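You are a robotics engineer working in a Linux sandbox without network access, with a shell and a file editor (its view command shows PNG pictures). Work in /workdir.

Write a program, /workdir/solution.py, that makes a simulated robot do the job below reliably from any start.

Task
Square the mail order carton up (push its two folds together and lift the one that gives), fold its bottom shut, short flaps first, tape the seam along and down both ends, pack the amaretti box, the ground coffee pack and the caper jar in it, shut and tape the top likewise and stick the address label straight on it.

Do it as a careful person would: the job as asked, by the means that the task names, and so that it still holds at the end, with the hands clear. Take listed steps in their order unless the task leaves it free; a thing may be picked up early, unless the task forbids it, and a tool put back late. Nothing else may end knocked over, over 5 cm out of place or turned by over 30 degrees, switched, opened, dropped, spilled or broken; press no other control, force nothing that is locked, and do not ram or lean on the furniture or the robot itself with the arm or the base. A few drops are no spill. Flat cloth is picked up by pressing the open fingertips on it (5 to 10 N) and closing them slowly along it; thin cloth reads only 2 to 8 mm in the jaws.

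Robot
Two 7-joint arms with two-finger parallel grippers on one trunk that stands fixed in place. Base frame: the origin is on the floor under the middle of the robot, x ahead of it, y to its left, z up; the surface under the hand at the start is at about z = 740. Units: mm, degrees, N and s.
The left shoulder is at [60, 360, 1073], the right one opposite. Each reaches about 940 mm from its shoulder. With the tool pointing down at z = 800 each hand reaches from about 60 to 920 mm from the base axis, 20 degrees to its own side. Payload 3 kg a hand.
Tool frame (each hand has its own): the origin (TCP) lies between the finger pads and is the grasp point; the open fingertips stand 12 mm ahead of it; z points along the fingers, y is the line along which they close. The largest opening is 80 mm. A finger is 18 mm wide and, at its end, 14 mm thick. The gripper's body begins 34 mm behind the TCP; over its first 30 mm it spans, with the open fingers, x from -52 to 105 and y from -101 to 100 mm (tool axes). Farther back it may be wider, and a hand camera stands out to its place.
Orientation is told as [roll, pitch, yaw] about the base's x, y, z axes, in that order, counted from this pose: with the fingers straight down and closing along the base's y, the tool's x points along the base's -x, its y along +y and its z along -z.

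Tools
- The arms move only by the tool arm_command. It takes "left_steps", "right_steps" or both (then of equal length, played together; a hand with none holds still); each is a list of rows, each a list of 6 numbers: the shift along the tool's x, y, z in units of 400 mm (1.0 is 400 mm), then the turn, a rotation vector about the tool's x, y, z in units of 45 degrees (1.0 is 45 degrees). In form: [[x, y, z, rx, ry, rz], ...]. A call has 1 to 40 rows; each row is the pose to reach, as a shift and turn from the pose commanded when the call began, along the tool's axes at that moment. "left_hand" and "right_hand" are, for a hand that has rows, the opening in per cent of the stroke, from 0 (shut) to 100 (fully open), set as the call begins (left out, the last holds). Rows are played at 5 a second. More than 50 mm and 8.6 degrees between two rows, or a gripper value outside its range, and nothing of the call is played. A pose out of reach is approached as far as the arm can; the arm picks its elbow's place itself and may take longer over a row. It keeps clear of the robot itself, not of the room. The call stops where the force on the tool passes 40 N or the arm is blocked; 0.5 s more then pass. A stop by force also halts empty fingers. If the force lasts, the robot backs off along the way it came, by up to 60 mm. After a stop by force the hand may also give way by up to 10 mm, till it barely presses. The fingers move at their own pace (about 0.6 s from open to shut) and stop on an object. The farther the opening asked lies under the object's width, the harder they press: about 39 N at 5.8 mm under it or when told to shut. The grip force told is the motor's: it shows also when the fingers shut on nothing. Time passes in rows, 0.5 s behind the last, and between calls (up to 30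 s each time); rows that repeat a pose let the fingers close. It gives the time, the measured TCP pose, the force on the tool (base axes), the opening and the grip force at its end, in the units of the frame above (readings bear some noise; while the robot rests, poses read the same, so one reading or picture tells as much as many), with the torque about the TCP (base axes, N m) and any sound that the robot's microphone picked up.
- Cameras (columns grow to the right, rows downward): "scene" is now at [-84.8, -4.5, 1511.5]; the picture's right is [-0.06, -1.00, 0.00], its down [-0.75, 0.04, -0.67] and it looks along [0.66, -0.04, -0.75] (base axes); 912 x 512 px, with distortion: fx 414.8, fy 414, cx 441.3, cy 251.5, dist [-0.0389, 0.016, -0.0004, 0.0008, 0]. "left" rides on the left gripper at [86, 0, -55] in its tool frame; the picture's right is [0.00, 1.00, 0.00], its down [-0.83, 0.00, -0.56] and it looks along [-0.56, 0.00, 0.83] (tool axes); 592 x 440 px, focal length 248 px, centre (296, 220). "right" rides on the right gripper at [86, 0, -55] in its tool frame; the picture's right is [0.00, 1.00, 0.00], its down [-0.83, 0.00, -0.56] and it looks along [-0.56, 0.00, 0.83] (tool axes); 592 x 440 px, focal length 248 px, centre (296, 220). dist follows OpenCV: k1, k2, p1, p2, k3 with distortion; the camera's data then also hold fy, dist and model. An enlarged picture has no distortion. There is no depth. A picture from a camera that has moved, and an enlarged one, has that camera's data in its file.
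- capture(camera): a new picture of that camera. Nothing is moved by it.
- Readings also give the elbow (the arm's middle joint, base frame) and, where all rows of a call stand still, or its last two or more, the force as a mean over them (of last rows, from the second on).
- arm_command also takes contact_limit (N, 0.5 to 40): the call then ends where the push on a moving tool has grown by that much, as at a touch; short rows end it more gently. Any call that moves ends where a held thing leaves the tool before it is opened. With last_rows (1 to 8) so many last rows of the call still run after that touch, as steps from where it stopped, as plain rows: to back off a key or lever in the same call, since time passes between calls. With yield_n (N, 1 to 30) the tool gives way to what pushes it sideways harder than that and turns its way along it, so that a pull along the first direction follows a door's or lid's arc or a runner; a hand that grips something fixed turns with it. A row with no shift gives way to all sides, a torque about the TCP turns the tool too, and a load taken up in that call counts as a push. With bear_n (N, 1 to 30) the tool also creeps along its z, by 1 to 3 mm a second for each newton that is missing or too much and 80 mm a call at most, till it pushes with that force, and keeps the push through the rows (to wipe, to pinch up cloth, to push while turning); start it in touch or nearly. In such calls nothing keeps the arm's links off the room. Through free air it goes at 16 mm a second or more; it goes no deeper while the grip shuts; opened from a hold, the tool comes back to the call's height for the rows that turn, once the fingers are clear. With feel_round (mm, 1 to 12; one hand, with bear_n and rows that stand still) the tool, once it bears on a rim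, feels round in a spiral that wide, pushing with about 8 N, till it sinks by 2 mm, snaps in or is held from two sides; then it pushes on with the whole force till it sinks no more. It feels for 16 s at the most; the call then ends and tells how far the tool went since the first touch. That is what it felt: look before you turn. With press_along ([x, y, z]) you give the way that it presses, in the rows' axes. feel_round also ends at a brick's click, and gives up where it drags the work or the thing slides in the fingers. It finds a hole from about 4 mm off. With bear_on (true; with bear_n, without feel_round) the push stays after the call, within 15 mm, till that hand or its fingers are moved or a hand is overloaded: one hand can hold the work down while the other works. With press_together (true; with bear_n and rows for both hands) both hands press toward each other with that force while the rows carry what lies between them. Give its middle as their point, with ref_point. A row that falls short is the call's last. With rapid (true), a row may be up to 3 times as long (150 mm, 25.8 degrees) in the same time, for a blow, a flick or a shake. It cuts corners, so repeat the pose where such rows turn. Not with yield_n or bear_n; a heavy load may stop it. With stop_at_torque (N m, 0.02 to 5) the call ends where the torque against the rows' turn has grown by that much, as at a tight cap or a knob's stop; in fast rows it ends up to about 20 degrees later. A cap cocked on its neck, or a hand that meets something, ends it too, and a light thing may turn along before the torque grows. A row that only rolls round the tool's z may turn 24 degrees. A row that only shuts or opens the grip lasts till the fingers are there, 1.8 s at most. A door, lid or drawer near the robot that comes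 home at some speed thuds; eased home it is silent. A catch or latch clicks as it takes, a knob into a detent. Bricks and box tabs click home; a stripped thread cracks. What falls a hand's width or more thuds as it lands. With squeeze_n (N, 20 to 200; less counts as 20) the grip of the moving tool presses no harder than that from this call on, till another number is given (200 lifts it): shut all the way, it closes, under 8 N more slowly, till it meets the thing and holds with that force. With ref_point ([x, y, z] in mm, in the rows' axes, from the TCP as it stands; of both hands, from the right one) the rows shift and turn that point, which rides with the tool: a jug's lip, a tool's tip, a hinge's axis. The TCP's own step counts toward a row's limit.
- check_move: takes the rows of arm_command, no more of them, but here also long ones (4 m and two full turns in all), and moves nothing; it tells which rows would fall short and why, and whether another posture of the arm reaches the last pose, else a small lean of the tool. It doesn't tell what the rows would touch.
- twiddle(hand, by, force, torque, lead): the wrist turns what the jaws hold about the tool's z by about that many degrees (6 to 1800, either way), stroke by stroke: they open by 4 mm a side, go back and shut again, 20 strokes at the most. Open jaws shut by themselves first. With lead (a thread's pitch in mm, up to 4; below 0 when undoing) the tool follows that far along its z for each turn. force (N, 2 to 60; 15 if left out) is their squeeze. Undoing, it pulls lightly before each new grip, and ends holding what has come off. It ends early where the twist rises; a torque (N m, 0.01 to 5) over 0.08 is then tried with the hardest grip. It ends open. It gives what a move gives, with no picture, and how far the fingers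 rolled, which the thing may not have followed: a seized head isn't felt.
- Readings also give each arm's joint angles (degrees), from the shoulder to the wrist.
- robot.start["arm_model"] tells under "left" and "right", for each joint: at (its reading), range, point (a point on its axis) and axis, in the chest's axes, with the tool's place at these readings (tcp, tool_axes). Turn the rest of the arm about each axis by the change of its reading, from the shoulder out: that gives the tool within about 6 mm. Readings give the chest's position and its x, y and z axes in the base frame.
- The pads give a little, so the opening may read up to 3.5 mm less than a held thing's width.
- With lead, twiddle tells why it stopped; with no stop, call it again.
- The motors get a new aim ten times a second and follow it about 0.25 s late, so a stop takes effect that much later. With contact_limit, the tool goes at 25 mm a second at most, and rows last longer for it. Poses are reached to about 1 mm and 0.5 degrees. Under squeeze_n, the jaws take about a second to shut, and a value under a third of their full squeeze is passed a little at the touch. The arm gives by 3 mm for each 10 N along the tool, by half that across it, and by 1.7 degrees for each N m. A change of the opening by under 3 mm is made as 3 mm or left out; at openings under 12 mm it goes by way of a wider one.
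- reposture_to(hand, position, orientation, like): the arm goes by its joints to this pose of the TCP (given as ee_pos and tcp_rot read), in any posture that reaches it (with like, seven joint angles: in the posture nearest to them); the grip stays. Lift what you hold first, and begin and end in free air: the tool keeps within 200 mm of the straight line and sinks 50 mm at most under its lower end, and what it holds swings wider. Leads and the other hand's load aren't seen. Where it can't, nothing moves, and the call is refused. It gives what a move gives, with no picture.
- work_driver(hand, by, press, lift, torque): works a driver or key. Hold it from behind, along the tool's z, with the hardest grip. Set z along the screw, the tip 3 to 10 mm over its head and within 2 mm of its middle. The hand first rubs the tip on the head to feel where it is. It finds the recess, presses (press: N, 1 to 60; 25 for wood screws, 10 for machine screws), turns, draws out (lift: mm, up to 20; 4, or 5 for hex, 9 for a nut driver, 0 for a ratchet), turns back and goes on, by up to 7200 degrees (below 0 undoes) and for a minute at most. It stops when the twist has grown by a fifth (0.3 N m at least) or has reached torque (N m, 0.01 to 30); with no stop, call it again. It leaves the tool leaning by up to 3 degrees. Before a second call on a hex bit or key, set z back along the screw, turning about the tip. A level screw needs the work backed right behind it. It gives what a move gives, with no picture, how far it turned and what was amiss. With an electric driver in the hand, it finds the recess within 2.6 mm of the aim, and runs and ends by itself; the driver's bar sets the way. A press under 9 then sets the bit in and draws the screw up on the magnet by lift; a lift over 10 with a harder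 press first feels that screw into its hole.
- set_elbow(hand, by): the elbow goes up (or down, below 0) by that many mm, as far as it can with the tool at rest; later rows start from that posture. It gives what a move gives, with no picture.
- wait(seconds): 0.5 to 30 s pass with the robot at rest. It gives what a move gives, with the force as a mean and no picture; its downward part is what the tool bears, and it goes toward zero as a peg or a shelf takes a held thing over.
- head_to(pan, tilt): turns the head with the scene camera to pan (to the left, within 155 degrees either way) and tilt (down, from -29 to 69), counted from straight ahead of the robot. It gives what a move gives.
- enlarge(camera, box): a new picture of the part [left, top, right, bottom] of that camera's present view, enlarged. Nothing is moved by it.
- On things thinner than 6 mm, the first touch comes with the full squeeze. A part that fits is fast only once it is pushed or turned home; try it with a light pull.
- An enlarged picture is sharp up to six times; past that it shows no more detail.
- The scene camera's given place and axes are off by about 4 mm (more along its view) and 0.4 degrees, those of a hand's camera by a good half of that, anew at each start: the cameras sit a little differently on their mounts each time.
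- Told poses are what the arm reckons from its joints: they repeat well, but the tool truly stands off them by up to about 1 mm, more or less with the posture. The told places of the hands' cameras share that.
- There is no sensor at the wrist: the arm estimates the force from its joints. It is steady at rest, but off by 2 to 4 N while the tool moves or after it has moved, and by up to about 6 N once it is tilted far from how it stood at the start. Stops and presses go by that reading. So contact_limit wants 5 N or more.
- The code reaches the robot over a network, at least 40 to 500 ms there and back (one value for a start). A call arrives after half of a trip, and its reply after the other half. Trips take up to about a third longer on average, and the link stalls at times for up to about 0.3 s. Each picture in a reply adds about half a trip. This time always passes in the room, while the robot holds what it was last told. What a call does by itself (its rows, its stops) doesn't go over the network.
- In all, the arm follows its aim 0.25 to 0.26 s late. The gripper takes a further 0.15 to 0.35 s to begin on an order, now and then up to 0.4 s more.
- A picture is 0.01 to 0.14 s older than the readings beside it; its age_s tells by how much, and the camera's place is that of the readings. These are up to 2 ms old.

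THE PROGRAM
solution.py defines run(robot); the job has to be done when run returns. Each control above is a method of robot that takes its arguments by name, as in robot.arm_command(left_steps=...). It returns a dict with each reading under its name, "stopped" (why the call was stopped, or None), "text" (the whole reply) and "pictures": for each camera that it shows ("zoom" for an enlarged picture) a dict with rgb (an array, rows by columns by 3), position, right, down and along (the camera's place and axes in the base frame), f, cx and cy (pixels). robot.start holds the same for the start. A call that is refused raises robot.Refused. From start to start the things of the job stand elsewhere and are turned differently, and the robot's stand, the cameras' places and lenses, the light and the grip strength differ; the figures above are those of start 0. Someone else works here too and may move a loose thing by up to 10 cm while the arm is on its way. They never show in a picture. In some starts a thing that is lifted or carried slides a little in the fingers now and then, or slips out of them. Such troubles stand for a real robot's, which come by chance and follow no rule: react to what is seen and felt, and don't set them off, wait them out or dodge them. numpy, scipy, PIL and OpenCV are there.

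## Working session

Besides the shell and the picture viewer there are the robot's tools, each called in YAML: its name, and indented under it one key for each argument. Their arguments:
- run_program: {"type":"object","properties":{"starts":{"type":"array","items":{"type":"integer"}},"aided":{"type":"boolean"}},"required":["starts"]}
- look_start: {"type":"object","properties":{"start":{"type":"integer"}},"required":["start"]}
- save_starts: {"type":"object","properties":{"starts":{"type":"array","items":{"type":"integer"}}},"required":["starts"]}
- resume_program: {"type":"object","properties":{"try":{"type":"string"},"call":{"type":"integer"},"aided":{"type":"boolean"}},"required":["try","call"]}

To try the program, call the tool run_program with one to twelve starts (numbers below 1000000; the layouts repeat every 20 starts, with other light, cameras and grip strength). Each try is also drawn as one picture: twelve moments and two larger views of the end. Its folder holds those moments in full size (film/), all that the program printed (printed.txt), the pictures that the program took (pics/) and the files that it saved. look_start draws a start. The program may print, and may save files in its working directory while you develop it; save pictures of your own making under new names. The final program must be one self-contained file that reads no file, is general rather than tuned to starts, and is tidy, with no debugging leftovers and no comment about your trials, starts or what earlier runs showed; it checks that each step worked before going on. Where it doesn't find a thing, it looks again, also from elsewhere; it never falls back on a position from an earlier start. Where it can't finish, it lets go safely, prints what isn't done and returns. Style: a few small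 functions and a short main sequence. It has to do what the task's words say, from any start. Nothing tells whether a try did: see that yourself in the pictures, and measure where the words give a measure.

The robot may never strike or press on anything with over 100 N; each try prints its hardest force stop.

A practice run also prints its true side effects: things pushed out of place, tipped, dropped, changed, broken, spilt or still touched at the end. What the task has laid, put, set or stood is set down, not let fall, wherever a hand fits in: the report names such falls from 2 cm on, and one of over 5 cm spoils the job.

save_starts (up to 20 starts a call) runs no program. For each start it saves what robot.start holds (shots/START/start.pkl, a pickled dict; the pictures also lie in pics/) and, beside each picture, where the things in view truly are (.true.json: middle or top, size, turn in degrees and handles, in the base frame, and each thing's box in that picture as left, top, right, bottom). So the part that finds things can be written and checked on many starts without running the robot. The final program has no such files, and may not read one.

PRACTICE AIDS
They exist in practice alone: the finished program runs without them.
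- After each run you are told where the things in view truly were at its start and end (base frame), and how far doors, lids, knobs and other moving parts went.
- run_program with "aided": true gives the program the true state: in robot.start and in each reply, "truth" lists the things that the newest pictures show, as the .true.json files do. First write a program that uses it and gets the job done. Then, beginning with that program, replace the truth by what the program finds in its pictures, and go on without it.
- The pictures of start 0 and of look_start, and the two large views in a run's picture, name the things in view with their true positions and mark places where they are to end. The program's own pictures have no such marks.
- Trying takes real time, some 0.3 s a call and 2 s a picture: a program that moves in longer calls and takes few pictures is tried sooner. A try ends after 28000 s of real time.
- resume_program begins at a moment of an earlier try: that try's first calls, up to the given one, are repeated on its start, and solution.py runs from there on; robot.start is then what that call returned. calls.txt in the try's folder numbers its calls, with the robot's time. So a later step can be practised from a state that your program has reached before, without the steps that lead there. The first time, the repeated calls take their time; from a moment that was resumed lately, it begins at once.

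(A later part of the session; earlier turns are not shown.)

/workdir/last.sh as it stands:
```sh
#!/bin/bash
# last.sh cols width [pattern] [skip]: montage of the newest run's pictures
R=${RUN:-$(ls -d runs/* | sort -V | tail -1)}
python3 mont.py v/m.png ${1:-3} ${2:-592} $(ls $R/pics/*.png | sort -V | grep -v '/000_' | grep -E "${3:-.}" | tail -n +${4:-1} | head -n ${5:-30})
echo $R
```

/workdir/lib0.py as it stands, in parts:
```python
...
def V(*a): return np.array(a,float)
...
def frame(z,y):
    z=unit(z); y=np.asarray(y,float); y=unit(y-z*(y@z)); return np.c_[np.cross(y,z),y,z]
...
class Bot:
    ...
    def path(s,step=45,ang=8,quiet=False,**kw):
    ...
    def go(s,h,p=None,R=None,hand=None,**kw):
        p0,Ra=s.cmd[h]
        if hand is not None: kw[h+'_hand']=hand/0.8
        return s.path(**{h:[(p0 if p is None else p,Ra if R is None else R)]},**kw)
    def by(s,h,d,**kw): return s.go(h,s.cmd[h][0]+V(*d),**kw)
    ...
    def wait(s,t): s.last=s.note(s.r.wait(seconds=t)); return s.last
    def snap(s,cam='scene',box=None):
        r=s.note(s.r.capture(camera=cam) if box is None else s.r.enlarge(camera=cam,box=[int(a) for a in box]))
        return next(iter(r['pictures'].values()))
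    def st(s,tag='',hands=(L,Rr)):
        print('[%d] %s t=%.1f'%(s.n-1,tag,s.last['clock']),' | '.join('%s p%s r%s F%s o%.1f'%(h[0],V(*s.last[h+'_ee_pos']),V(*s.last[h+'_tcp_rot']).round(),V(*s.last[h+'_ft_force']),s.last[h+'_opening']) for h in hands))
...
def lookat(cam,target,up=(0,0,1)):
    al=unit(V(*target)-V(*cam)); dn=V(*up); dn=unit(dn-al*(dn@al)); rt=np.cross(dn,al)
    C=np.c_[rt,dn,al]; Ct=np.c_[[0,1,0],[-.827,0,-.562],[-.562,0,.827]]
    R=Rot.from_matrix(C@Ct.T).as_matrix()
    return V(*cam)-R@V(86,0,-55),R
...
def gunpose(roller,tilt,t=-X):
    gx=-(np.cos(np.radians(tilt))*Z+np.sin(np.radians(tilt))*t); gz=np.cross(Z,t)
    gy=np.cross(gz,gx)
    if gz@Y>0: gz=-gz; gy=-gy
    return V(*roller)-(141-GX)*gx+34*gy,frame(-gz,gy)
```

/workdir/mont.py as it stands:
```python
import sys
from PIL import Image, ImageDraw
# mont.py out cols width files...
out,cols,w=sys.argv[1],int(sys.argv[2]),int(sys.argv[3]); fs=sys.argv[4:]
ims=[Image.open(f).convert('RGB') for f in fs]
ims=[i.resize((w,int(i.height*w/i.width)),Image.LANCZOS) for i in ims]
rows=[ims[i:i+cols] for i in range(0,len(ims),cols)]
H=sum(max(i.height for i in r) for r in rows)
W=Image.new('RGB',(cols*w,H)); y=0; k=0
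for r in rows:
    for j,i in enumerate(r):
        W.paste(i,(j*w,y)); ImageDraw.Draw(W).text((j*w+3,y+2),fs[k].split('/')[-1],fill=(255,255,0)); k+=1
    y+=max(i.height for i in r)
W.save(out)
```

resume_program:
  try: "024_start9"
  call: 176
  aided: true

```text
start 9: the program ran to its end; ended at 276 s after 23 calls; force stops 0; side effects: parcel back bottom is still touched; parcel gun is still touched; picture: runs/026_start9/film.png
truly, at the start (base frame, mm): mail order carton middle [560.0, -135.0, 742.0], turned -90.0 degrees; amaretti box middle [468.0, 77.0, 765.0], turned 88.0 degrees; mail order carton inside top [510.0, -135.0, 818.0], turned -90.0 degrees; ground coffee pack middle [444.0, 243.0, 762.0], turned -133.0 degrees; caper jar middle [576.0, 191.0, 770.0], turned 104.0 degrees; address label middle [665.0, 150.0, 815.0], turned -90.0 degrees; label feeder middle [691.0, 150.0, 777.0], turned -90.0 degrees; mail order carton back bottom flap middle [466.0, -285.0, 751.0], turned to 0.0 degrees (shut 90.0, open 0.0); mail order carton back wall middle [560.0, -285.0, 751.0], turned to 178.0 degrees (shut 90.0, open 0.0); mail order carton front bottom flap middle [466.0, -135.0, 742.0], turned to 0.0 degrees (shut 90.0, open 0.0); mail order carton left bottom flap middle [470.0, -100.0, 748.0], turned to 0.0 degrees (shut 90.0, open 0.0); mail order carton left wall middle [560.0, -100.0, 748.0], turned to 2.0 degrees (shut 90.0, open 0.0); mail order carton back top flap middle [654.0, -285.0, 751.0], turned to 0.0 degrees (shut 90.0, open 0.0); mail order carton front top flap middle [654.0, -135.0, 742.0], turned to 0.0 degrees (shut 90.0, open 0.0); mail order carton left top flap middle [650.0, -100.0, 748.0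], turned to 0.0 degrees (shut 90.0, open 0.0)
truly, at the end (base frame, mm): mail order carton middle [636.0, -202.0, 871.0], turned 2.0 degrees; amaretti box middle [467.0, 81.0, 765.0], turned 89.0 degrees; mail order carton inside top [633.0, -126.0, 921.0], turned 2.0 degrees; ground coffee pack middle [444.0, 243.0, 762.0], turned -133.0 degrees; caper jar middle [576.0, 191.0, 770.0], turned 104.0 degrees; address label middle [665.0, 150.0, 815.0], turned -90.0 degrees; mail order carton back bottom flap middle [632.0, -87.0, 927.0], turned to 90.6 degrees (shut 90.0, open 0.0); red tape gun middle [419.0, -226.0, 1086.0], turned 0.0 degrees; mail order carton back wall middle [631.0, -49.0, 871.0], turned to 90.3 degrees (shut 90.0, open 0.0); mail order carton right bottom flap middle [707.0, -123.0, 918.0], turned to 98.6 degrees (shut 90.0, open 0.0); mail order carton front bottom flap middle [634.0, -164.0, 927.0], turned to 90.6 degrees (shut 90.0, open 0.0); mail order carton left bottom flap middle [559.0, -128.0, 915.0], turned to 102.3 degrees (shut 90.0, open 0.0); mail order carton right wall middle [745.0, -121.0, 871.0], turned to 89.7 degrees (shut 90.0, open 0.0); mail order carton left wall middle [521.0, -130.0, 871.0], turned to 89.7 degrees (shut 90.0, open 0.0); mail order carton back top flap middle [631.0, -49.0, 778.0], turned to 0.0 degrees (shut 90.0, open 0.0); mail order carton right top flap middle [744.0, -122.0, 782.0], turned to 1.1 degrees (shut 90.0, open 0.0)
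truly, parts that move: mail order carton back bottom flap turns from 90 (shut) to 0 (open) degrees: 0 at the start, 0 to 90.6 on the way, 90.6 at the end; mail order carton back wall turns from 90 (shut) to 0 (open) degrees: 178 at the start, 90.3 to 178 on the way, 90.3 at the end; mail order carton front bottom flap turns from 90 (shut) to 0 (open) degrees: 0 at the start, 0 to 90.6 on the way, 90.6 at the end; mail order carton left bottom flap turns from 90 (shut) to 0 (open) degrees: 0 at the start, 0 to 102.3 on the way, 102.3 at the end; mail order carton left wall turns from 90 (shut) to 0 (open) degrees: 2 at the start, 2 to 89.7 on the way, 89.7 at the end; mail order carton back top flap turns from 90 (shut) to 0 (open) degrees: 0 at the start, 0 to 0.7 on the way, 0 at the end; mail order carton front top flap turns from 90 (shut) to 0 (open) degrees: 0 at the start, 0 to 0 on the way, 0 at the end; mail order carton left top flap turns from 90 (shut) to 0 (open) degrees: 0 at the start, 0 to 0 on the way, 0 at the end
[4] hold t=250.2 l p[653.5 -65.7 943.4] r[  0. -40. -90.] F[0.1 2.2 5.1] o80.1 | r p[ 531.3 -126.1 1124.7] r[90. 75.  0.] F[-1.3  0.7  5.2] o21.9
   T [-0.13, 0.02, -0.42] [558.0, -126.0, 1090.0] 0.0 [624.0, -127.0, 921.0] 0.0
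[6] edge t=256.4 l p[653.5 -65.8 943.4] r[  0. -40. -90.] F[0.1 2.1 5.2] o80.1 | r p[ 403.8 -127.2 1081.3] r[90. 40.  0.] F[-2.5  1.2 -0.7] o21.9
   T [-0.19, -0.1, -0.57] [446.0, -127.0, 1069.0] 0.0 [624.0, -127.0, 921.0] 0.0
[8] round t=259.9 l p[653.5 -65.6 943.4] r[  0. -40. -90.] F[0.4 2.1 4.9] o80.1 | r p[ 373.9 -126.7 1063. ] r[90. 34. -0.] F[-8.1  0.   6.3] o21.9
   T [-0.06, -0.65, -0.54] [417.0, -127.0, 1055.0] 0.0 [624.0, -127.0, 921.0] 0.0
[10] down t=262.7 l p[654.6 -64.9 943.5] r[  0. -40. -90.] F[0.5 2.7 4.4] o79.8 | r p[ 376.  -127.8 1009.8] r[90. 35. -0.] F[-4.   2.  -3.7] o22.2
   T [-0.17, 0.23, -0.56] [419.0, -128.0, 1000.0] -1.0 [633.0, -126.0, 921.0] 2.0
[12] t45 t=265.3 l p[654.6 -65.  943.5] r[  0. -40. -90.] F[0.8 2.5 3.9] o79.8 | r p[ 400.3 -127.3 1029.7] r[90. 45.  0.] F[-4.4  2.4 -5.5] o22.2
   T [-0.2, 0.27, -0.65] [441.0, -127.0, 1013.0] 0.0 [633.0, -126.0, 921.0] 2.0
[14] t38 t=267.3 l p[654.6 -65.  943.5] r[  0. -40. -90.] F[0.6 2.6 4.3] o79.8 | r p[ 420.  -127.4 1041.4] r[90. 52.  0.] F[-4.7  1.6 -4.8] o22.2
   T [-0.13, 0.26, -0.71] [458.0, -128.0, 1020.0] 0.0 [633.0, -126.0, 921.0] 2.0
[16] t33 t=268.9 l p[654.5 -65.1 943.5] r[  0. -40. -90.] F[-0.4  2.3  4.9] o79.8 | r p[ 432.8 -127.4 1048.7] r[90. 57. -0.] F[-3.1  0.2 -3.9] o22.2
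   T [-0.22, 0.29, -0.58] [469.0, -127.0, 1024.0] -1.0 [633.0, -126.0, 921.0] 2.0
[18] t28 t=270.5 l p[654.5 -65.1 943.5] r[  0. -40. -90.] F[0.3 2.6 4.2] o79.8 | r p[ 445.9 -127.1 1053.5] r[90. 62.  0.] F[-2.4  0.6 -4.4] o22.2
   T [-0.25, 0.23, -0.51] [479.0, -127.0, 1025.0] 0.0 [633.0, -126.0, 921.0] 2.0
[20] off t=272.9 l p[654.5 -65.1 943.5] r[  0. -40. -90.] F[0.4 2.1 4.1] o79.8 | r p[ 415.9 -127.5 1053.7] r[90. 62.  0.] F[-2.4  0.5 -3.3] o22.2
   T [-0.3, 0.17, -0.61] [450.0, -127.0, 1026.0] 0.0 [633.0, -126.0, 921.0] 2.0
[22] off t=276.3 l p[654.5 -65.1 943.5] r[  0. -40. -90.] F[0.  2.8 4.4] o79.8 | r p[ 385.7 -226.8 1114.5] r[90. 62.  0.] F[-4.   0.1 -4.1] o22.2
   T [-0.18, 0.16, -0.73] [419.0, -227.0, 1086.0] 0.0 [633.0, -126.0, 921.0] 2.0
```

```bash
cd /workdir && head -5 runs/026_start9/printed.txt; ./last.sh 4 440 zoom
```

```text
[4] hold t=250.2 l p[653.5 -65.7 943.4] r[  0. -40. -90.] F[0.1 2.2 5.1] o80.1 | r p[ 531.3 -126.1 1124.7] r[90. 75.  0.] F[-1.3  0.7  5.2] o21.9
   T [-0.13, 0.02, -0.42] [558.0, -126.0, 1090.0] 0.0 [624.0, -127.0, 921.0] 0.0
[6] edge t=256.4 l p[653.5 -65.8 943.4] r[  0. -40. -90.] F[0.1 2.1 5.2] o80.1 | r p[ 403.8 -127.2 1081.3] r[90. 40.  0.] F[-2.5  1.2 -0.7] o21.9
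   T [-0.19, -0.1, -0.57] [446.0, -127.0, 1069.0] 0.0 [624.0, -127.0, 921.0] 0.0
[8] round t=259.9 l p[653.5 -65.6 943.4] r[  0. -40. -90.] F[0.4 2.1 4.9] o80.1 | r p[ 373.9 -126.7 1063. ] r[90. 34. -0.] F[-8.1  0.   6.3] o21.9
runs/026_start9
```

View /workdir/v/m.png

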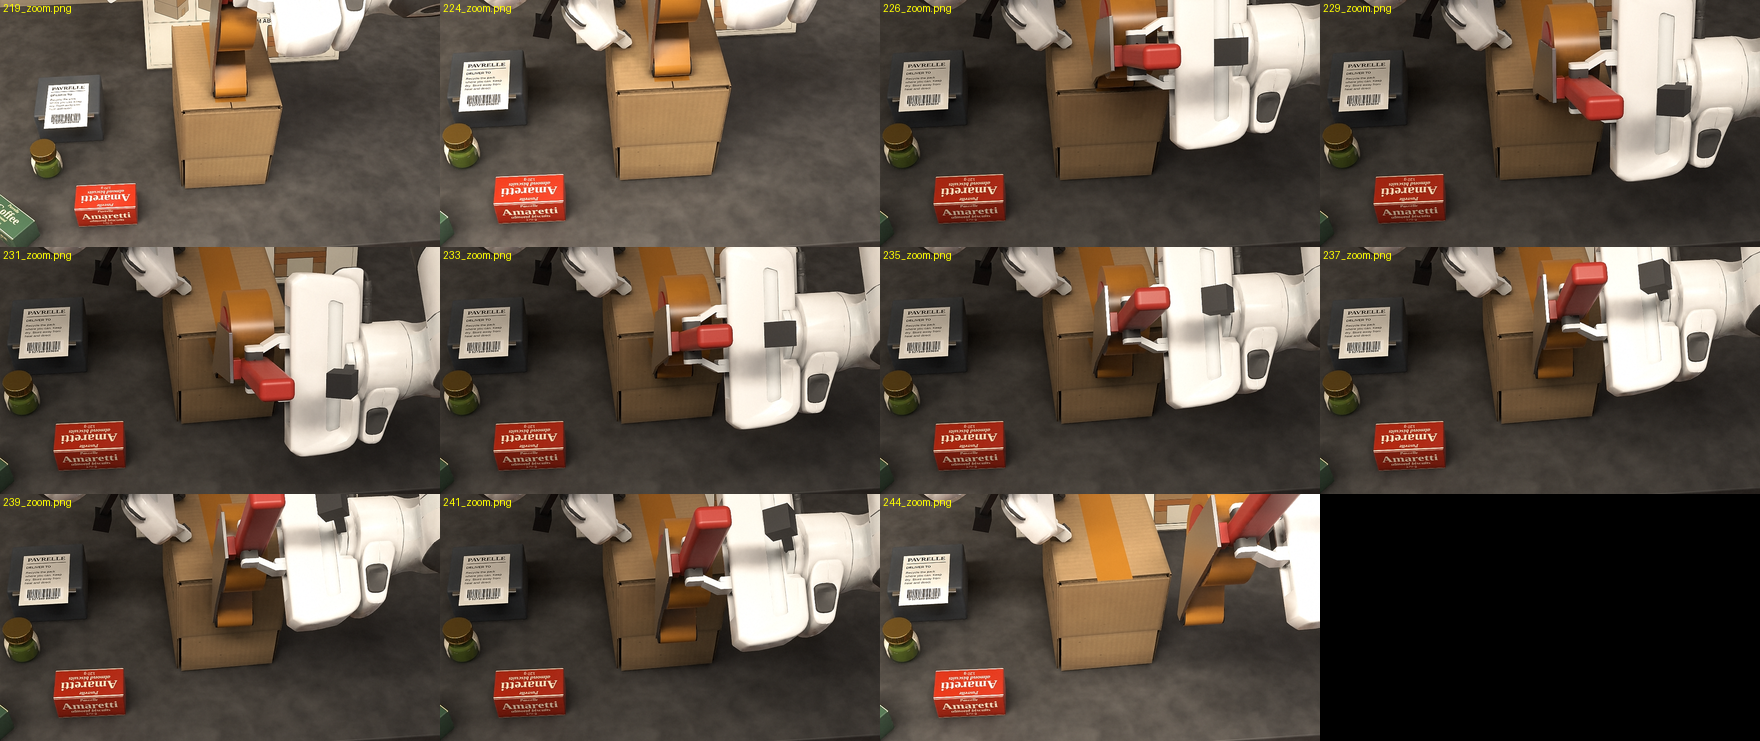

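```bash
cd /workdir && cat lib0.py - > solution.py <<'E'
def run(robot):
    b=Bot(robot)
    def look(tag='',box=None):
        b.st(tag); b.snap('scene',(390,150,540,290)); g=b.T['red tape gun']; print('   T',b.last['right_ft_torque'],g['centre'],g['yaw'],b.T['inside']['top'],b.T['inside']['yaw'])
    c=V(624,-127,929.3)
    b.cmd[Rr]=gunpose(c+(-80,0,10),15)
    R=frame((0,-0.64,-.77),X)
    b.go(L,c+(30,90,60),R,hand=80); b.go(L,c+(30,60,25),step=10); b.go(L,c+(30,60,8),step=2); b.wait(.5); look('hold')
    b.go(Rr,*gunpose(c+(-108,0,10),50),step=5,ang=3)
    b.path(right=[gunpose(c+(-112-11*np.sin(a),0,-2+11*np.cos(a)),55) for a in np.radians([0,30,60,90])],step=3); look('round')
    b.go(Rr,*gunpose(c+(-123,0,-25),55),step=5); look('down')
    b.go(Rr,*gunpose(c+(-123,0,-50),55),step=5); look('down')
    b.by(Rr,(-8,0,0),step=4); look('off')
    b.by(Rr,(-30,-100,60),step=10); look('off')
    b.by(L,(0,20,30),step=8); b.by(L,(0,100,60)); b.go(Rr,*gunpose(c+(-100,-300,60),45))
    b.snap('scene',(410,150,520,280))
    b.go(L,*lookat((860,20,1010),(720,-127,900))); b.snap(L)
E
```

```text
(no output)
```

resume_program:
  try: "024_start9"
  call: 176
  aided: true

```text
start 9: the program ran to its end; ended at 276 s after 22 calls; force stops 0; side effects: parcel gun is still touched; picture: runs/027_start9/film.png
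truly, at the start (base frame, mm): mail order carton middle [560.0, -135.0, 742.0], turned -90.0 degrees; amaretti box middle [468.0, 77.0, 765.0], turned 88.0 degrees; mail order carton inside top [510.0, -135.0, 818.0], turned -90.0 degrees; ground coffee pack middle [444.0, 243.0, 762.0], turned -133.0 degrees; caper jar middle [576.0, 191.0, 770.0], turned 104.0 degrees; address label middle [665.0, 150.0, 815.0], turned -90.0 degrees; label feeder middle [691.0, 150.0, 777.0], turned -90.0 degrees; mail order carton back bottom flap middle [466.0, -285.0, 751.0], turned to 0.0 degrees (shut 90.0, open 0.0); mail order carton back wall middle [560.0, -285.0, 751.0], turned to 178.0 degrees (shut 90.0, open 0.0); mail order carton front bottom flap middle [466.0, -135.0, 742.0], turned to 0.0 degrees (shut 90.0, open 0.0); mail order carton left bottom flap middle [470.0, -100.0, 748.0], turned to 0.0 degrees (shut 90.0, open 0.0); mail order carton left wall middle [560.0, -100.0, 748.0], turned to 2.0 degrees (shut 90.0, open 0.0); mail order carton back top flap middle [654.0, -285.0, 751.0], turned to 0.0 degrees (shut 90.0, open 0.0); mail order carton front top flap middle [654.0, -135.0, 742.0], turned to 0.0 degrees (shut 90.0, open 0.0); mail order carton left top flap middle [650.0, -100.0, 748.0], turned to 0.0 degrees (shut 90.0, open 0.0)
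truly, at the end (base frame, mm): mail order carton middle [657.0, -194.0, 871.0], turned 8.0 degrees; amaretti box middle [467.0, 81.0, 765.0], turned 89.0 degrees; mail order carton inside top [646.0, -118.0, 921.0], turned 8.0 degrees; ground coffee pack middle [444.0, 243.0, 762.0], turned -133.0 degrees; caper jar middle [576.0, 191.0, 770.0], turned 104.0 degrees; address label middle [665.0, 150.0, 815.0], turned -90.0 degrees; red tape gun middle [460.0, -429.0, 1121.0], turned -3.0 degrees; mail order carton right bottom flap middle [719.0, -107.0, 918.0], turned to 98.5 degrees (shut 90.0, open 0.0); mail order carton back bottom flap middle [641.0, -80.0, 927.0], turned to 90.7 degrees (shut 90.0, open 0.0); mail order carton right wall middle [756.0, -101.0, 871.0], turned to 89.7 degrees (shut 90.0, open 0.0); mail order carton back wall middle [635.0, -42.0, 871.0], turned to 90.3 degrees (shut 90.0, open 0.0); mail order carton front bottom flap middle [651.0, -156.0, 927.0], turned to 90.6 degrees (shut 90.0, open 0.0); mail order carton left bottom flap middle [572.0, -129.0, 915.0], turned to 102.4 degrees (shut 90.0, open 0.0); mail order carton right top flap middle [756.0, -102.0, 782.0], turned to 1.1 degrees (shut 90.0, open 0.0); mail order carton back top flap middle [635.0, -41.0, 778.0], turned to -0.7 degrees (shut 90.0, open 0.0); mail order carton left wall middle [535.0, -134.0, 871.0], turned to 89.7 degrees (shut 90.0, open 0.0)
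truly, parts that move: mail order carton back bottom flap turns from 90 (shut) to 0 (open) degrees: 0 at the start, 0 to 90.7 on the way, 90.7 at the end; mail order carton back wall turns from 90 (shut) to 0 (open) degrees: 178 at the start, 90.3 to 178 on the way, 90.3 at the end; mail order carton front bottom flap turns from 90 (shut) to 0 (open) degrees: 0 at the start, 0 to 90.6 on the way, 90.6 at the end; mail order carton left bottom flap turns from 90 (shut) to 0 (open) degrees: 0 at the start, 0 to 102.4 on the way, 102.4 at the end; mail order carton left wall turns from 90 (shut) to 0 (open) degrees: 2 at the start, 2 to 89.7 on the way, 89.7 at the end; mail order carton back top flap turns from 90 (shut) to 0 (open) degrees: 0 at the start, -2.7 to 0.7 on the way, -0.7 at the end; mail order carton front top flap turns from 90 (shut) to 0 (open) degrees: 0 at the start, 0 to 0 on the way, 0 at the end; mail order carton left top flap turns from 90 (shut) to 0 (open) degrees: 0 at the start, 0 to 0 on the way, 0 at the end
[4] hold t=250.6 l p[654.2 -67.3 943.2] r[  0. -40. -90.] F[-2.7  2.4 12. ] o80.1 | r p[ 531.1 -125.8 1124.9] r[90. 75.  0.] F[-1.3  0.8  4.8] o21.9
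   T [-0.14, -0.02, -0.43] [558.0, -126.0, 1090.0] 0.0 [624.0, -127.0, 921.0] 0.0
[7] round t=260.3 l p[654.2 -67.4 943.2] r[  0. -40. -90.] F[-1.8  2.2 12.1] o80.1 | r p[ 371.8 -126.5 1061.5] r[90. 34. -0.] F[-11.4  -1.4  11.1] o21.9
   T [-0.26, -0.74, -0.68] [415.0, -126.0, 1054.0] 0.0 [624.0, -127.0, 921.0] 0.0
[9] down t=262.1 l p[657.5 -65.2 943.3] r[  0. -40. -90.] F[7.  3.1 9.8] o78.9 | r p[ 369.5 -126.4 1040.3] r[90. 33.  0.] F[-19.3  -0.7  16.9] o24.6
   T [-0.21, -0.92, -0.53] [412.0, -127.0, 1040.0] -1.0 [636.0, -123.0, 921.0] 4.0
[11] down t=263.9 l p[657.3 -65.2 943.2] r[  0. -40. -90.] F[7.6 2.4 8.9] o78.9 | r p[ 369.4 -126.8 1015.6] r[90. 31. -0.] F[-20.1  -1.3  19.1] o27.6
   T [-0.3, -1.98, -0.68] [409.0, -128.0, 1022.0] -2.0 [649.0, -120.0, 921.0] 8.0
[13] off t=265.1 l p[657.3 -66.  943.4] r[  0. -40. -90.] F[ 4.6  3.5 11.5] o78.9 | r p[ 365.7 -127.9 1007.9] r[90. 35. -0.] F[-3.4  1.9 -5.5] o24.0
   T [-0.19, 0.34, -0.56] [407.0, -129.0, 995.0] -3.0 [648.0, -120.0, 921.0] 8.0
[15] off t=268.5 l p[656.8 -65.9 943.3] r[  0. -40. -90.] F[ 3.4  4.1 10.7] o79.2 | r p[ 335.5 -227.7 1069.8] r[90. 36. -0.] F[-3.1 -0.9 -3.6] o24.0
   T [-0.21, 0.35, -0.5] [377.0, -229.0, 1056.0] -3.0 [648.0, -120.0, 921.0] 8.0
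  resync left [ 789.9  -53.6 1000.7] [ 750.4  -23.8 1007.1] 12.8
```

```bash
cd /workdir && ./last.sh 3 592 'zoom|left' 4
```

```text
runs/027_start9
```

View /workdir/v/m.png

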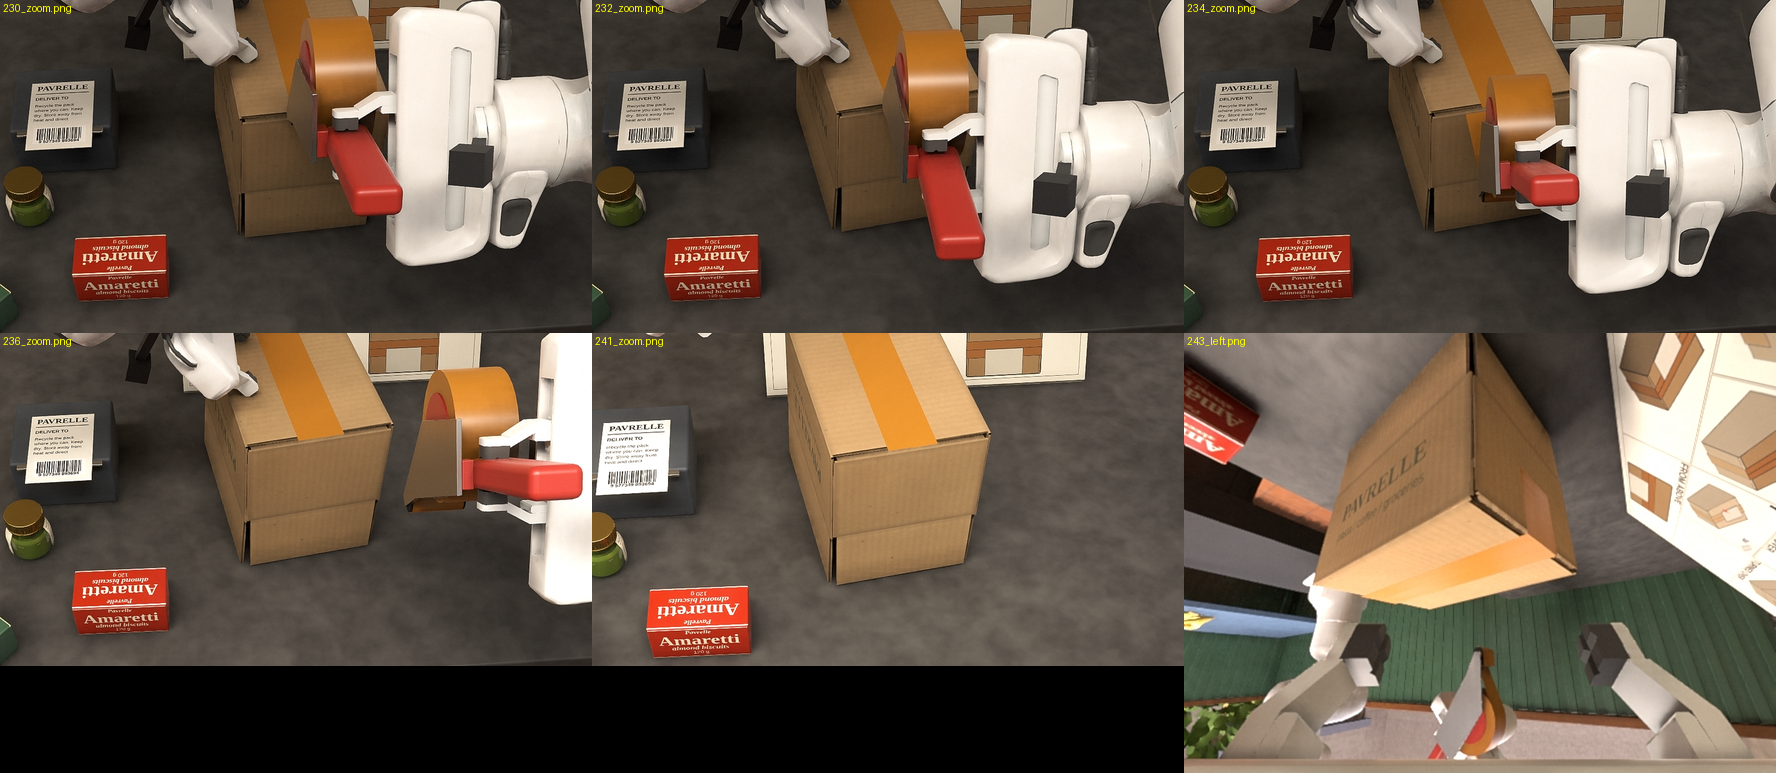

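```bash
cd /workdir
cat lib0.py - > solution.py <<'E'
def run(robot):
    b=Bot(robot)
    def look(tag='',box=None):
        b.st(tag); b.snap('scene',(390,150,540,290)); g=b.T['red tape gun']; print('   T',b.last['right_ft_torque'],g['centre'],g['yaw'],b.T['inside']['top'],b.T['inside']['yaw'])
    c=V(624,-127,929.3)
    b.cmd[Rr]=gunpose(c+(-80,0,10),15)
    R=frame((0,-0.64,-.77),X)
    b.go(L,c+(30,90,60),R,hand=80); b.go(L,c+(30,60,25),step=10); b.go(L,c+(30,60,8),step=2)
    b.path(right=[gunpose(c+(l,0,z),t) for l,z,t in [(-110,10,12),(-116,8,12),(-120,3,12),(-121,-3,12),(-121,-9,15)]],step=4); look('round')
    b.path(right=[gunpose(c+(l,0,z),t) for l,z,t in [(-121,-13,25),(-121,-18,35),(-121,-25,44)]],step=4,ang=3); look('tilt')
    b.go(Rr,*gunpose(c+(-121,0,-50),44),step=5); look('down')
    b.by(Rr,(-10,0,0),step=4); look('off')
    b.by(Rr,(-30,-100,60),step=10); look('off')
E
```

```text
(no output)
```

resume_program:
  try: "024_start9"
  call: 176
  aided: true

```text
start 9: the program ran to its end; ended at 266 s after 13 calls; force stops 0; side effects: parcel back bottom is still touched; parcel gun is still touched; picture: runs/028_start9/film.png
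truly, at the start (base frame, mm): mail order carton middle [560.0, -135.0, 742.0], turned -90.0 degrees; amaretti box middle [468.0, 77.0, 765.0], turned 88.0 degrees; mail order carton inside top [510.0, -135.0, 818.0], turned -90.0 degrees; ground coffee pack middle [444.0, 243.0, 762.0], turned -133.0 degrees; caper jar middle [576.0, 191.0, 770.0], turned 104.0 degrees; address label middle [665.0, 150.0, 815.0], turned -90.0 degrees; label feeder middle [691.0, 150.0, 777.0], turned -90.0 degrees; mail order carton back bottom flap middle [466.0, -285.0, 751.0], turned to 0.0 degrees (shut 90.0, open 0.0); mail order carton back wall middle [560.0, -285.0, 751.0], turned to 178.0 degrees (shut 90.0, open 0.0); mail order carton front bottom flap middle [466.0, -135.0, 742.0], turned to 0.0 degrees (shut 90.0, open 0.0); mail order carton left bottom flap middle [470.0, -100.0, 748.0], turned to 0.0 degrees (shut 90.0, open 0.0); mail order carton left wall middle [560.0, -100.0, 748.0], turned to 2.0 degrees (shut 90.0, open 0.0); mail order carton back top flap middle [654.0, -285.0, 751.0], turned to 0.0 degrees (shut 90.0, open 0.0); mail order carton front top flap middle [654.0, -135.0, 742.0], turned to 0.0 degrees (shut 90.0, open 0.0); mail order carton left top flap middle [650.0, -100.0, 748.0], turned to 0.0 degrees (shut 90.0, open 0.0)
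truly, at the end (base frame, mm): mail order carton middle [625.0, -204.0, 871.0], turned 0.0 degrees; amaretti box middle [467.0, 81.0, 765.0], turned 89.0 degrees; mail order carton inside top [625.0, -127.0, 921.0], turned 0.0 degrees; ground coffee pack middle [444.0, 243.0, 762.0], turned -133.0 degrees; caper jar middle [576.0, 191.0, 770.0], turned 104.0 degrees; address label middle [665.0, 150.0, 815.0], turned -90.0 degrees; mail order carton back bottom flap middle [625.0, -88.0, 927.0], turned to 90.6 degrees (shut 90.0, open 0.0); red tape gun middle [403.0, -227.0, 1074.0], turned 0.0 degrees; mail order carton right bottom flap middle [699.0, -127.0, 918.0], turned to 98.6 degrees (shut 90.0, open 0.0); mail order carton back wall middle [625.0, -50.0, 871.0], turned to 90.3 degrees (shut 90.0, open 0.0); mail order carton front bottom flap middle [625.0, -166.0, 927.0], turned to 90.6 degrees (shut 90.0, open 0.0); mail order carton left bottom flap middle [550.0, -128.0, 915.0], turned to 102.3 degrees (shut 90.0, open 0.0); mail order carton right wall middle [737.0, -126.0, 871.0], turned to 89.7 degrees (shut 90.0, open 0.0); mail order carton back top flap middle [625.0, -51.0, 778.0], turned to 0.6 degrees (shut 90.0, open 0.0); mail order carton left wall middle [513.0, -128.0, 871.0], turned to 89.7 degrees (shut 90.0, open 0.0); mail order carton right top flap middle [736.0, -127.0, 782.0], turned to 1.1 degrees (shut 90.0, open 0.0)
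truly, parts that move: mail order carton back bottom flap turns from 90 (shut) to 0 (open) degrees: 0 at the start, 0 to 90.6 on the way, 90.6 at the end; mail order carton back wall turns from 90 (shut) to 0 (open) degrees: 178 at the start, 90.3 to 178 on the way, 90.3 at the end; mail order carton front bottom flap turns from 90 (shut) to 0 (open) degrees: 0 at the start, 0 to 90.6 on the way, 90.6 at the end; mail order carton left bottom flap turns from 90 (shut) to 0 (open) degrees: 0 at the start, 0 to 102.3 on the way, 102.3 at the end; mail order carton left wall turns from 90 (shut) to 0 (open) degrees: 2 at the start, 2 to 89.7 on the way, 89.7 at the end; mail order carton back top flap turns from 90 (shut) to 0 (open) degrees: 0 at the start, 0 to 0.6 on the way, 0.6 at the end; mail order carton front top flap turns from 90 (shut) to 0 (open) degrees: 0 at the start, 0 to 0 on the way, 0 at the end; mail order carton left top flap turns from 90 (shut) to 0 (open) degrees: 0 at the start, 0 to 0 on the way, 0 at the end
[4] round t=253.1 l p[654.4 -67.5 943.4] r[  0. -40. -90.] F[-1.2  1.8 12.3] o79.8 | r p[ 489.7 -127.  1102.3] r[90. 76.  0.] F[-5.1  1.3 -5.8] o22.2
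   T [0.02, 0.71, -0.54] [516.0, -127.0, 1067.0] 0.0 [624.0, -127.0, 921.0] 0.0
[6] tilt t=259.3 l p[654.6 -67.4 943.4] r[  0. -40. -90.] F[-0.9  1.4 12. ] o79.8 | r p[ 402.7 -127.4 1056.8] r[90. 47. -0.] F[-4.1  1.  -5.6] o22.2
   T [0.02, 0.52, -0.5] [443.0, -127.0, 1038.0] 0.0 [625.0, -127.0, 921.0] 0.0
[8] down t=261.1 l p[654.6 -67.4 943.4] r[  0. -40. -90.] F[-1.4  1.8 12.7] o79.8 | r p[ 402.9 -127.6 1031.5] r[90. 47. -0.] F[-5.2  1.2 -4.4] o22.2
   T [-0.12, 0.51, -0.53] [443.0, -127.0, 1013.0] 0.0 [625.0, -127.0, 921.0] 0.0
[10] off t=262.4 l p[654.6 -67.4 943.4] r[  0. -40. -90.] F[-1.   1.8 12.2] o79.8 | r p[ 393.2 -127.1 1032.3] r[90. 46. -0.] F[-2.6  0.9 -4.6] o22.2
   T [-0.07, 0.2, -0.48] [433.0, -127.0, 1014.0] 0.0 [625.0, -127.0, 921.0] 0.0
[12] off t=265.9 l p[654.6 -67.4 943.4] r[  0. -40. -90.] F[-1.5  2.6 12.5] o79.8 | r p[ 363.1 -226.9 1092.2] r[90. 46. -0.] F[-2.7  2.8 -6.2] o22.2
   T [-0.07, 0.34, -0.51] [403.0, -227.0, 1074.0] 0.0 [625.0, -127.0, 921.0] 0.0
```

```bash
cd /workdir && ./last.sh 3 500 'zoom' 2
```

```text
runs/028_start9
```

View /workdir/v/m.png

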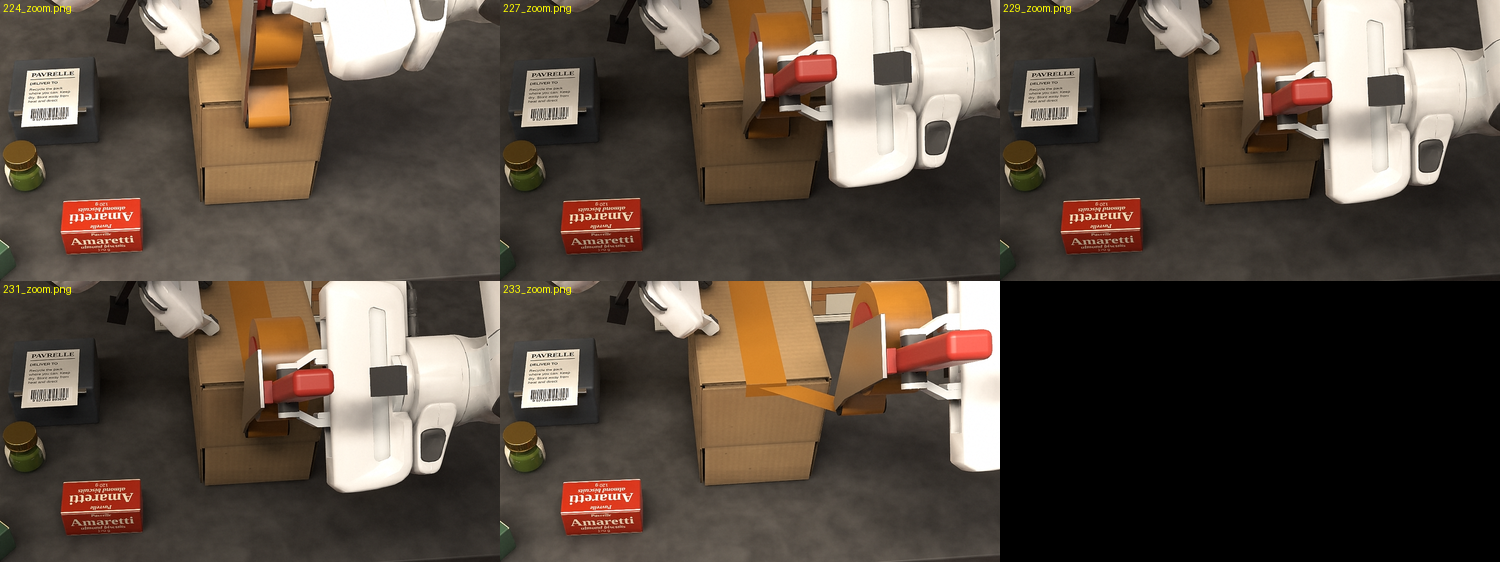

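```bash
cd /workdir && tail -13 runs/028_start9/calls.txt | head -13 | tr '\n' ';' && cat lib0.py - > solution.py <<'E'
def run(robot):
    b=Bot(robot)
    def look(tag=''):
        b.st(tag,[Rr]); b.snap(L,(176,120,416,320)); print('   T',b.last['right_ft_torque'],b.T['inside']['top'])
    c=V(625,-127,929.3)
    b.cmd[Rr]=gunpose(c+(-131,0,-50),44)
    b.by(L,(0,20,30),step=8); b.by(L,(-60,100,30))
    b.go(L,*lookat((470,170,960),(485,-127,900))); look('start')
    b.go(Rr,*gunpose(c+(-165,0,-50),44),step=5); look('out')
    for t in (30,15,0,-15):
        b.go(Rr,*gunpose(c+(-165,0,-50),t),step=12,ang=4) if t>0 else b.go(Rr,*gunpose(c+(-175,0,-20+-t),t),step=12,ang=4); look('t%d'%t)
    for t in (44,60,70):
        b.go(Rr,*gunpose(c+(-150,0,-30),t),step=12,ang=4); look('t%d'%t)
E
```

```text
177 245.4 s arm_command;178 247.0 s arm_command;179 249.4 s arm_command;180 253.1 s arm_command;181 253.2 s enlarge;182 259.3 s arm_command;183 259.4 s enlarge;184 261.1 s arm_command;185 261.2 s enlarge;186 262.4 s arm_command;187 262.6 s enlarge;188 265.9 s arm_command;189 266.0 s enlarge;
```

resume_program:
  try: "028_start9"
  call: 187
  aided: true

```text
start 9: the program ran to its end; ended at 283 s after 20 calls; force stops 0; side effects: parcel gun is still touched; picture: runs/029_start9/film.png
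truly, at the start (base frame, mm): mail order carton middle [560.0, -135.0, 742.0], turned -90.0 degrees; amaretti box middle [468.0, 77.0, 765.0], turned 88.0 degrees; mail order carton inside top [510.0, -135.0, 818.0], turned -90.0 degrees; ground coffee pack middle [444.0, 243.0, 762.0], turned -133.0 degrees; caper jar middle [576.0, 191.0, 770.0], turned 104.0 degrees; address label middle [665.0, 150.0, 815.0], turned -90.0 degrees; label feeder middle [691.0, 150.0, 777.0], turned -90.0 degrees; mail order carton back bottom flap middle [466.0, -285.0, 751.0], turned to 0.0 degrees (shut 90.0, open 0.0); mail order carton back wall middle [560.0, -285.0, 751.0], turned to 178.0 degrees (shut 90.0, open 0.0); mail order carton front bottom flap middle [466.0, -135.0, 742.0], turned to 0.0 degrees (shut 90.0, open 0.0); mail order carton left bottom flap middle [470.0, -100.0, 748.0], turned to 0.0 degrees (shut 90.0, open 0.0); mail order carton left wall middle [560.0, -100.0, 748.0], turned to 2.0 degrees (shut 90.0, open 0.0); mail order carton back top flap middle [654.0, -285.0, 751.0], turned to 0.0 degrees (shut 90.0, open 0.0); mail order carton front top flap middle [654.0, -135.0, 742.0], turned to 0.0 degrees (shut 90.0, open 0.0); mail order carton left top flap middle [650.0, -100.0, 748.0], turned to 0.0 degrees (shut 90.0, open 0.0)
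truly, at the end (base frame, mm): mail order carton middle [626.0, -201.0, 871.0], turned 1.0 degrees; amaretti box middle [467.0, 81.0, 765.0], turned 89.0 degrees; mail order carton inside top [625.0, -125.0, 921.0], turned 1.0 degrees; ground coffee pack middle [444.0, 243.0, 762.0], turned -133.0 degrees; caper jar middle [576.0, 191.0, 770.0], turned 104.0 degrees; address label middle [665.0, 150.0, 815.0], turned -90.0 degrees; red tape gun middle [361.0, -127.0, 994.0], turned 0.0 degrees; mail order carton back wall middle [625.0, -48.0, 871.0], turned to 90.3 degrees (shut 90.0, open 0.0); mail order carton left bottom flap middle [551.0, -126.0, 915.0], turned to 102.3 degrees (shut 90.0, open 0.0); mail order carton back bottom flap middle [625.0, -86.0, 927.0], turned to 90.6 degrees (shut 90.0, open 0.0); mail order carton left wall middle [513.0, -126.0, 871.0], turned to 89.7 degrees (shut 90.0, open 0.0); mail order carton back top flap middle [625.0, -49.0, 778.0], turned to 1.5 degrees (shut 90.0, open 0.0); mail order carton left top flap middle [512.0, -126.0, 782.0], turned to -1.3 degrees (shut 90.0, open 0.0); mail order carton front bottom flap middle [625.0, -163.0, 927.0], turned to 90.6 degrees (shut 90.0, open 0.0); mail order carton right bottom flap middle [699.0, -124.0, 918.0], turned to 98.5 degrees (shut 90.0, open 0.0); label feeder middle [691.0, 150.0, 777.0], turned -90.0 degrees
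truly, parts that move: mail order carton back bottom flap turns from 90 (shut) to 0 (open) degrees: 0 at the start, 0 to 90.6 on the way, 90.6 at the end; mail order carton back wall turns from 90 (shut) to 0 (open) degrees: 178 at the start, 90.3 to 178 on the way, 90.3 at the end; mail order carton front bottom flap turns from 90 (shut) to 0 (open) degrees: 0 at the start, 0 to 90.6 on the way, 90.6 at the end; mail order carton left bottom flap turns from 90 (shut) to 0 (open) degrees: 0 at the start, 0 to 102.3 on the way, 102.3 at the end; mail order carton left wall turns from 90 (shut) to 0 (open) degrees: 2 at the start, 2 to 89.7 on the way, 89.7 at the end; mail order carton back top flap turns from 90 (shut) to 0 (open) degrees: 0 at the start, 0 to 1.5 on the way, 1.5 at the end; mail order carton front top flap turns from 90 (shut) to 0 (open) degrees: 0 at the start, 0 to 0 on the way, 0 at the end; mail order carton left top flap turns from 90 (shut) to 0 (open) degrees: 0 at the start, -1.3 to 0 on the way, -1.3 at the end
[3] start t=266.9 r p[ 393.2 -127.4 1031.9] r[90. 46. -0.] F[-4.1  1.1 -5. ] o22.2
   T [-0.07, 0.23, -0.61] [625.0, -125.0, 921.0]
[5] out t=269.1 r p[ 359.2 -127.3 1032.2] r[90. 46. -0.] F[-2.5  0.5 -3.3] o22.2
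   T [-0.17, 0.34, -0.52] [625.0, -125.0, 921.0]
[7] t30 t=270.7 r p[ 399.1 -126.7 1051.6] r[90. 60. -0.] F[-2.5  0.9 -5.2] o22.2
   T [-0.13, 0.24, -0.51] [625.0, -125.0, 921.0]
[9] t15 t=272.5 r p[ 446.9 -127.1 1061.6] r[89. 75. -1.] F[-4.1  0.4 -4.1] o22.2
   T [-0.28, 0.11, -0.76] [625.0, -125.0, 921.0]
[11] t0 t=274.1 r p[ 485.  -127.  1088.9] r[ 28.  90. -62.] F[-2.9  0.3 -4.3] o22.2
   T [-0.17, 0.11, -0.47] [625.0, -125.0, 921.0]
[13] t-15 t=275.7 r p[ 530.3 -126.9 1088.2] r[-90.  75. 180.] F[-3.7  1.1 -2.9] o21.9
   T [-0.4, 0.0, -0.64] [625.0, -125.0, 921.0]
[15] t44 t=279.5 r p[ 374.9 -127.1 1051.5] r[89. 46. -0.] F[-2.3  0.7 -3.5] o21.9
   T [-0.23, 0.25, -0.47] [625.0, -125.0, 921.0]
[17] t60 t=281.3 r p[ 335.8 -127.5 1018.4] r[90. 30.  0.] F[-3.1  0.9 -4.2] o21.9
   T [-0.17, 0.29, -0.5] [625.0, -125.0, 921.0]
[19] t70 t=282.7 r p[ 317.  -127.9  992.2] r[90. 20.  0.] F[-3.1  2.6 -4.1] o21.9
   T [-0.24, 0.19, -0.51] [625.0, -125.0, 921.0]
```

```bash
cd /workdir && sed -i 's/^R=.*/R=${RUN:-$(ls -d runs\/* | sort -V | tail -1)}/' last.sh; cat mont.py; ROT=1 ./last.sh 3 500 'zoom' 2; python3 -c "
import cv2; a=cv2.imread('v/m.png'); cv2.imwrite('v/m.png',a[::-1,::-1])"
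```

```text
import sys
from PIL import Image, ImageDraw
# mont.py out cols width files...
out,cols,w=sys.argv[1],int(sys.argv[2]),int(sys.argv[3]); fs=sys.argv[4:]
ims=[Image.open(f).convert('RGB') for f in fs]
ims=[i.resize((w,int(i.height*w/i.width)),Image.LANCZOS) for i in ims]
rows=[ims[i:i+cols] for i in range(0,len(ims),cols)]
H=sum(max(i.height for i in r) for r in rows)
W=Image.new('RGB',(cols*w,H)); y=0; k=0
for r in rows:
    for j,i in enumerate(r):
        W.paste(i,(j*w,y)); ImageDraw.Draw(W).text((j*w+3,y+2),fs[k].split('/')[-1],fill=(255,255,0)); k+=1
    y+=max(i.height for i in r)
W.save(out)
runs/029_start9
```

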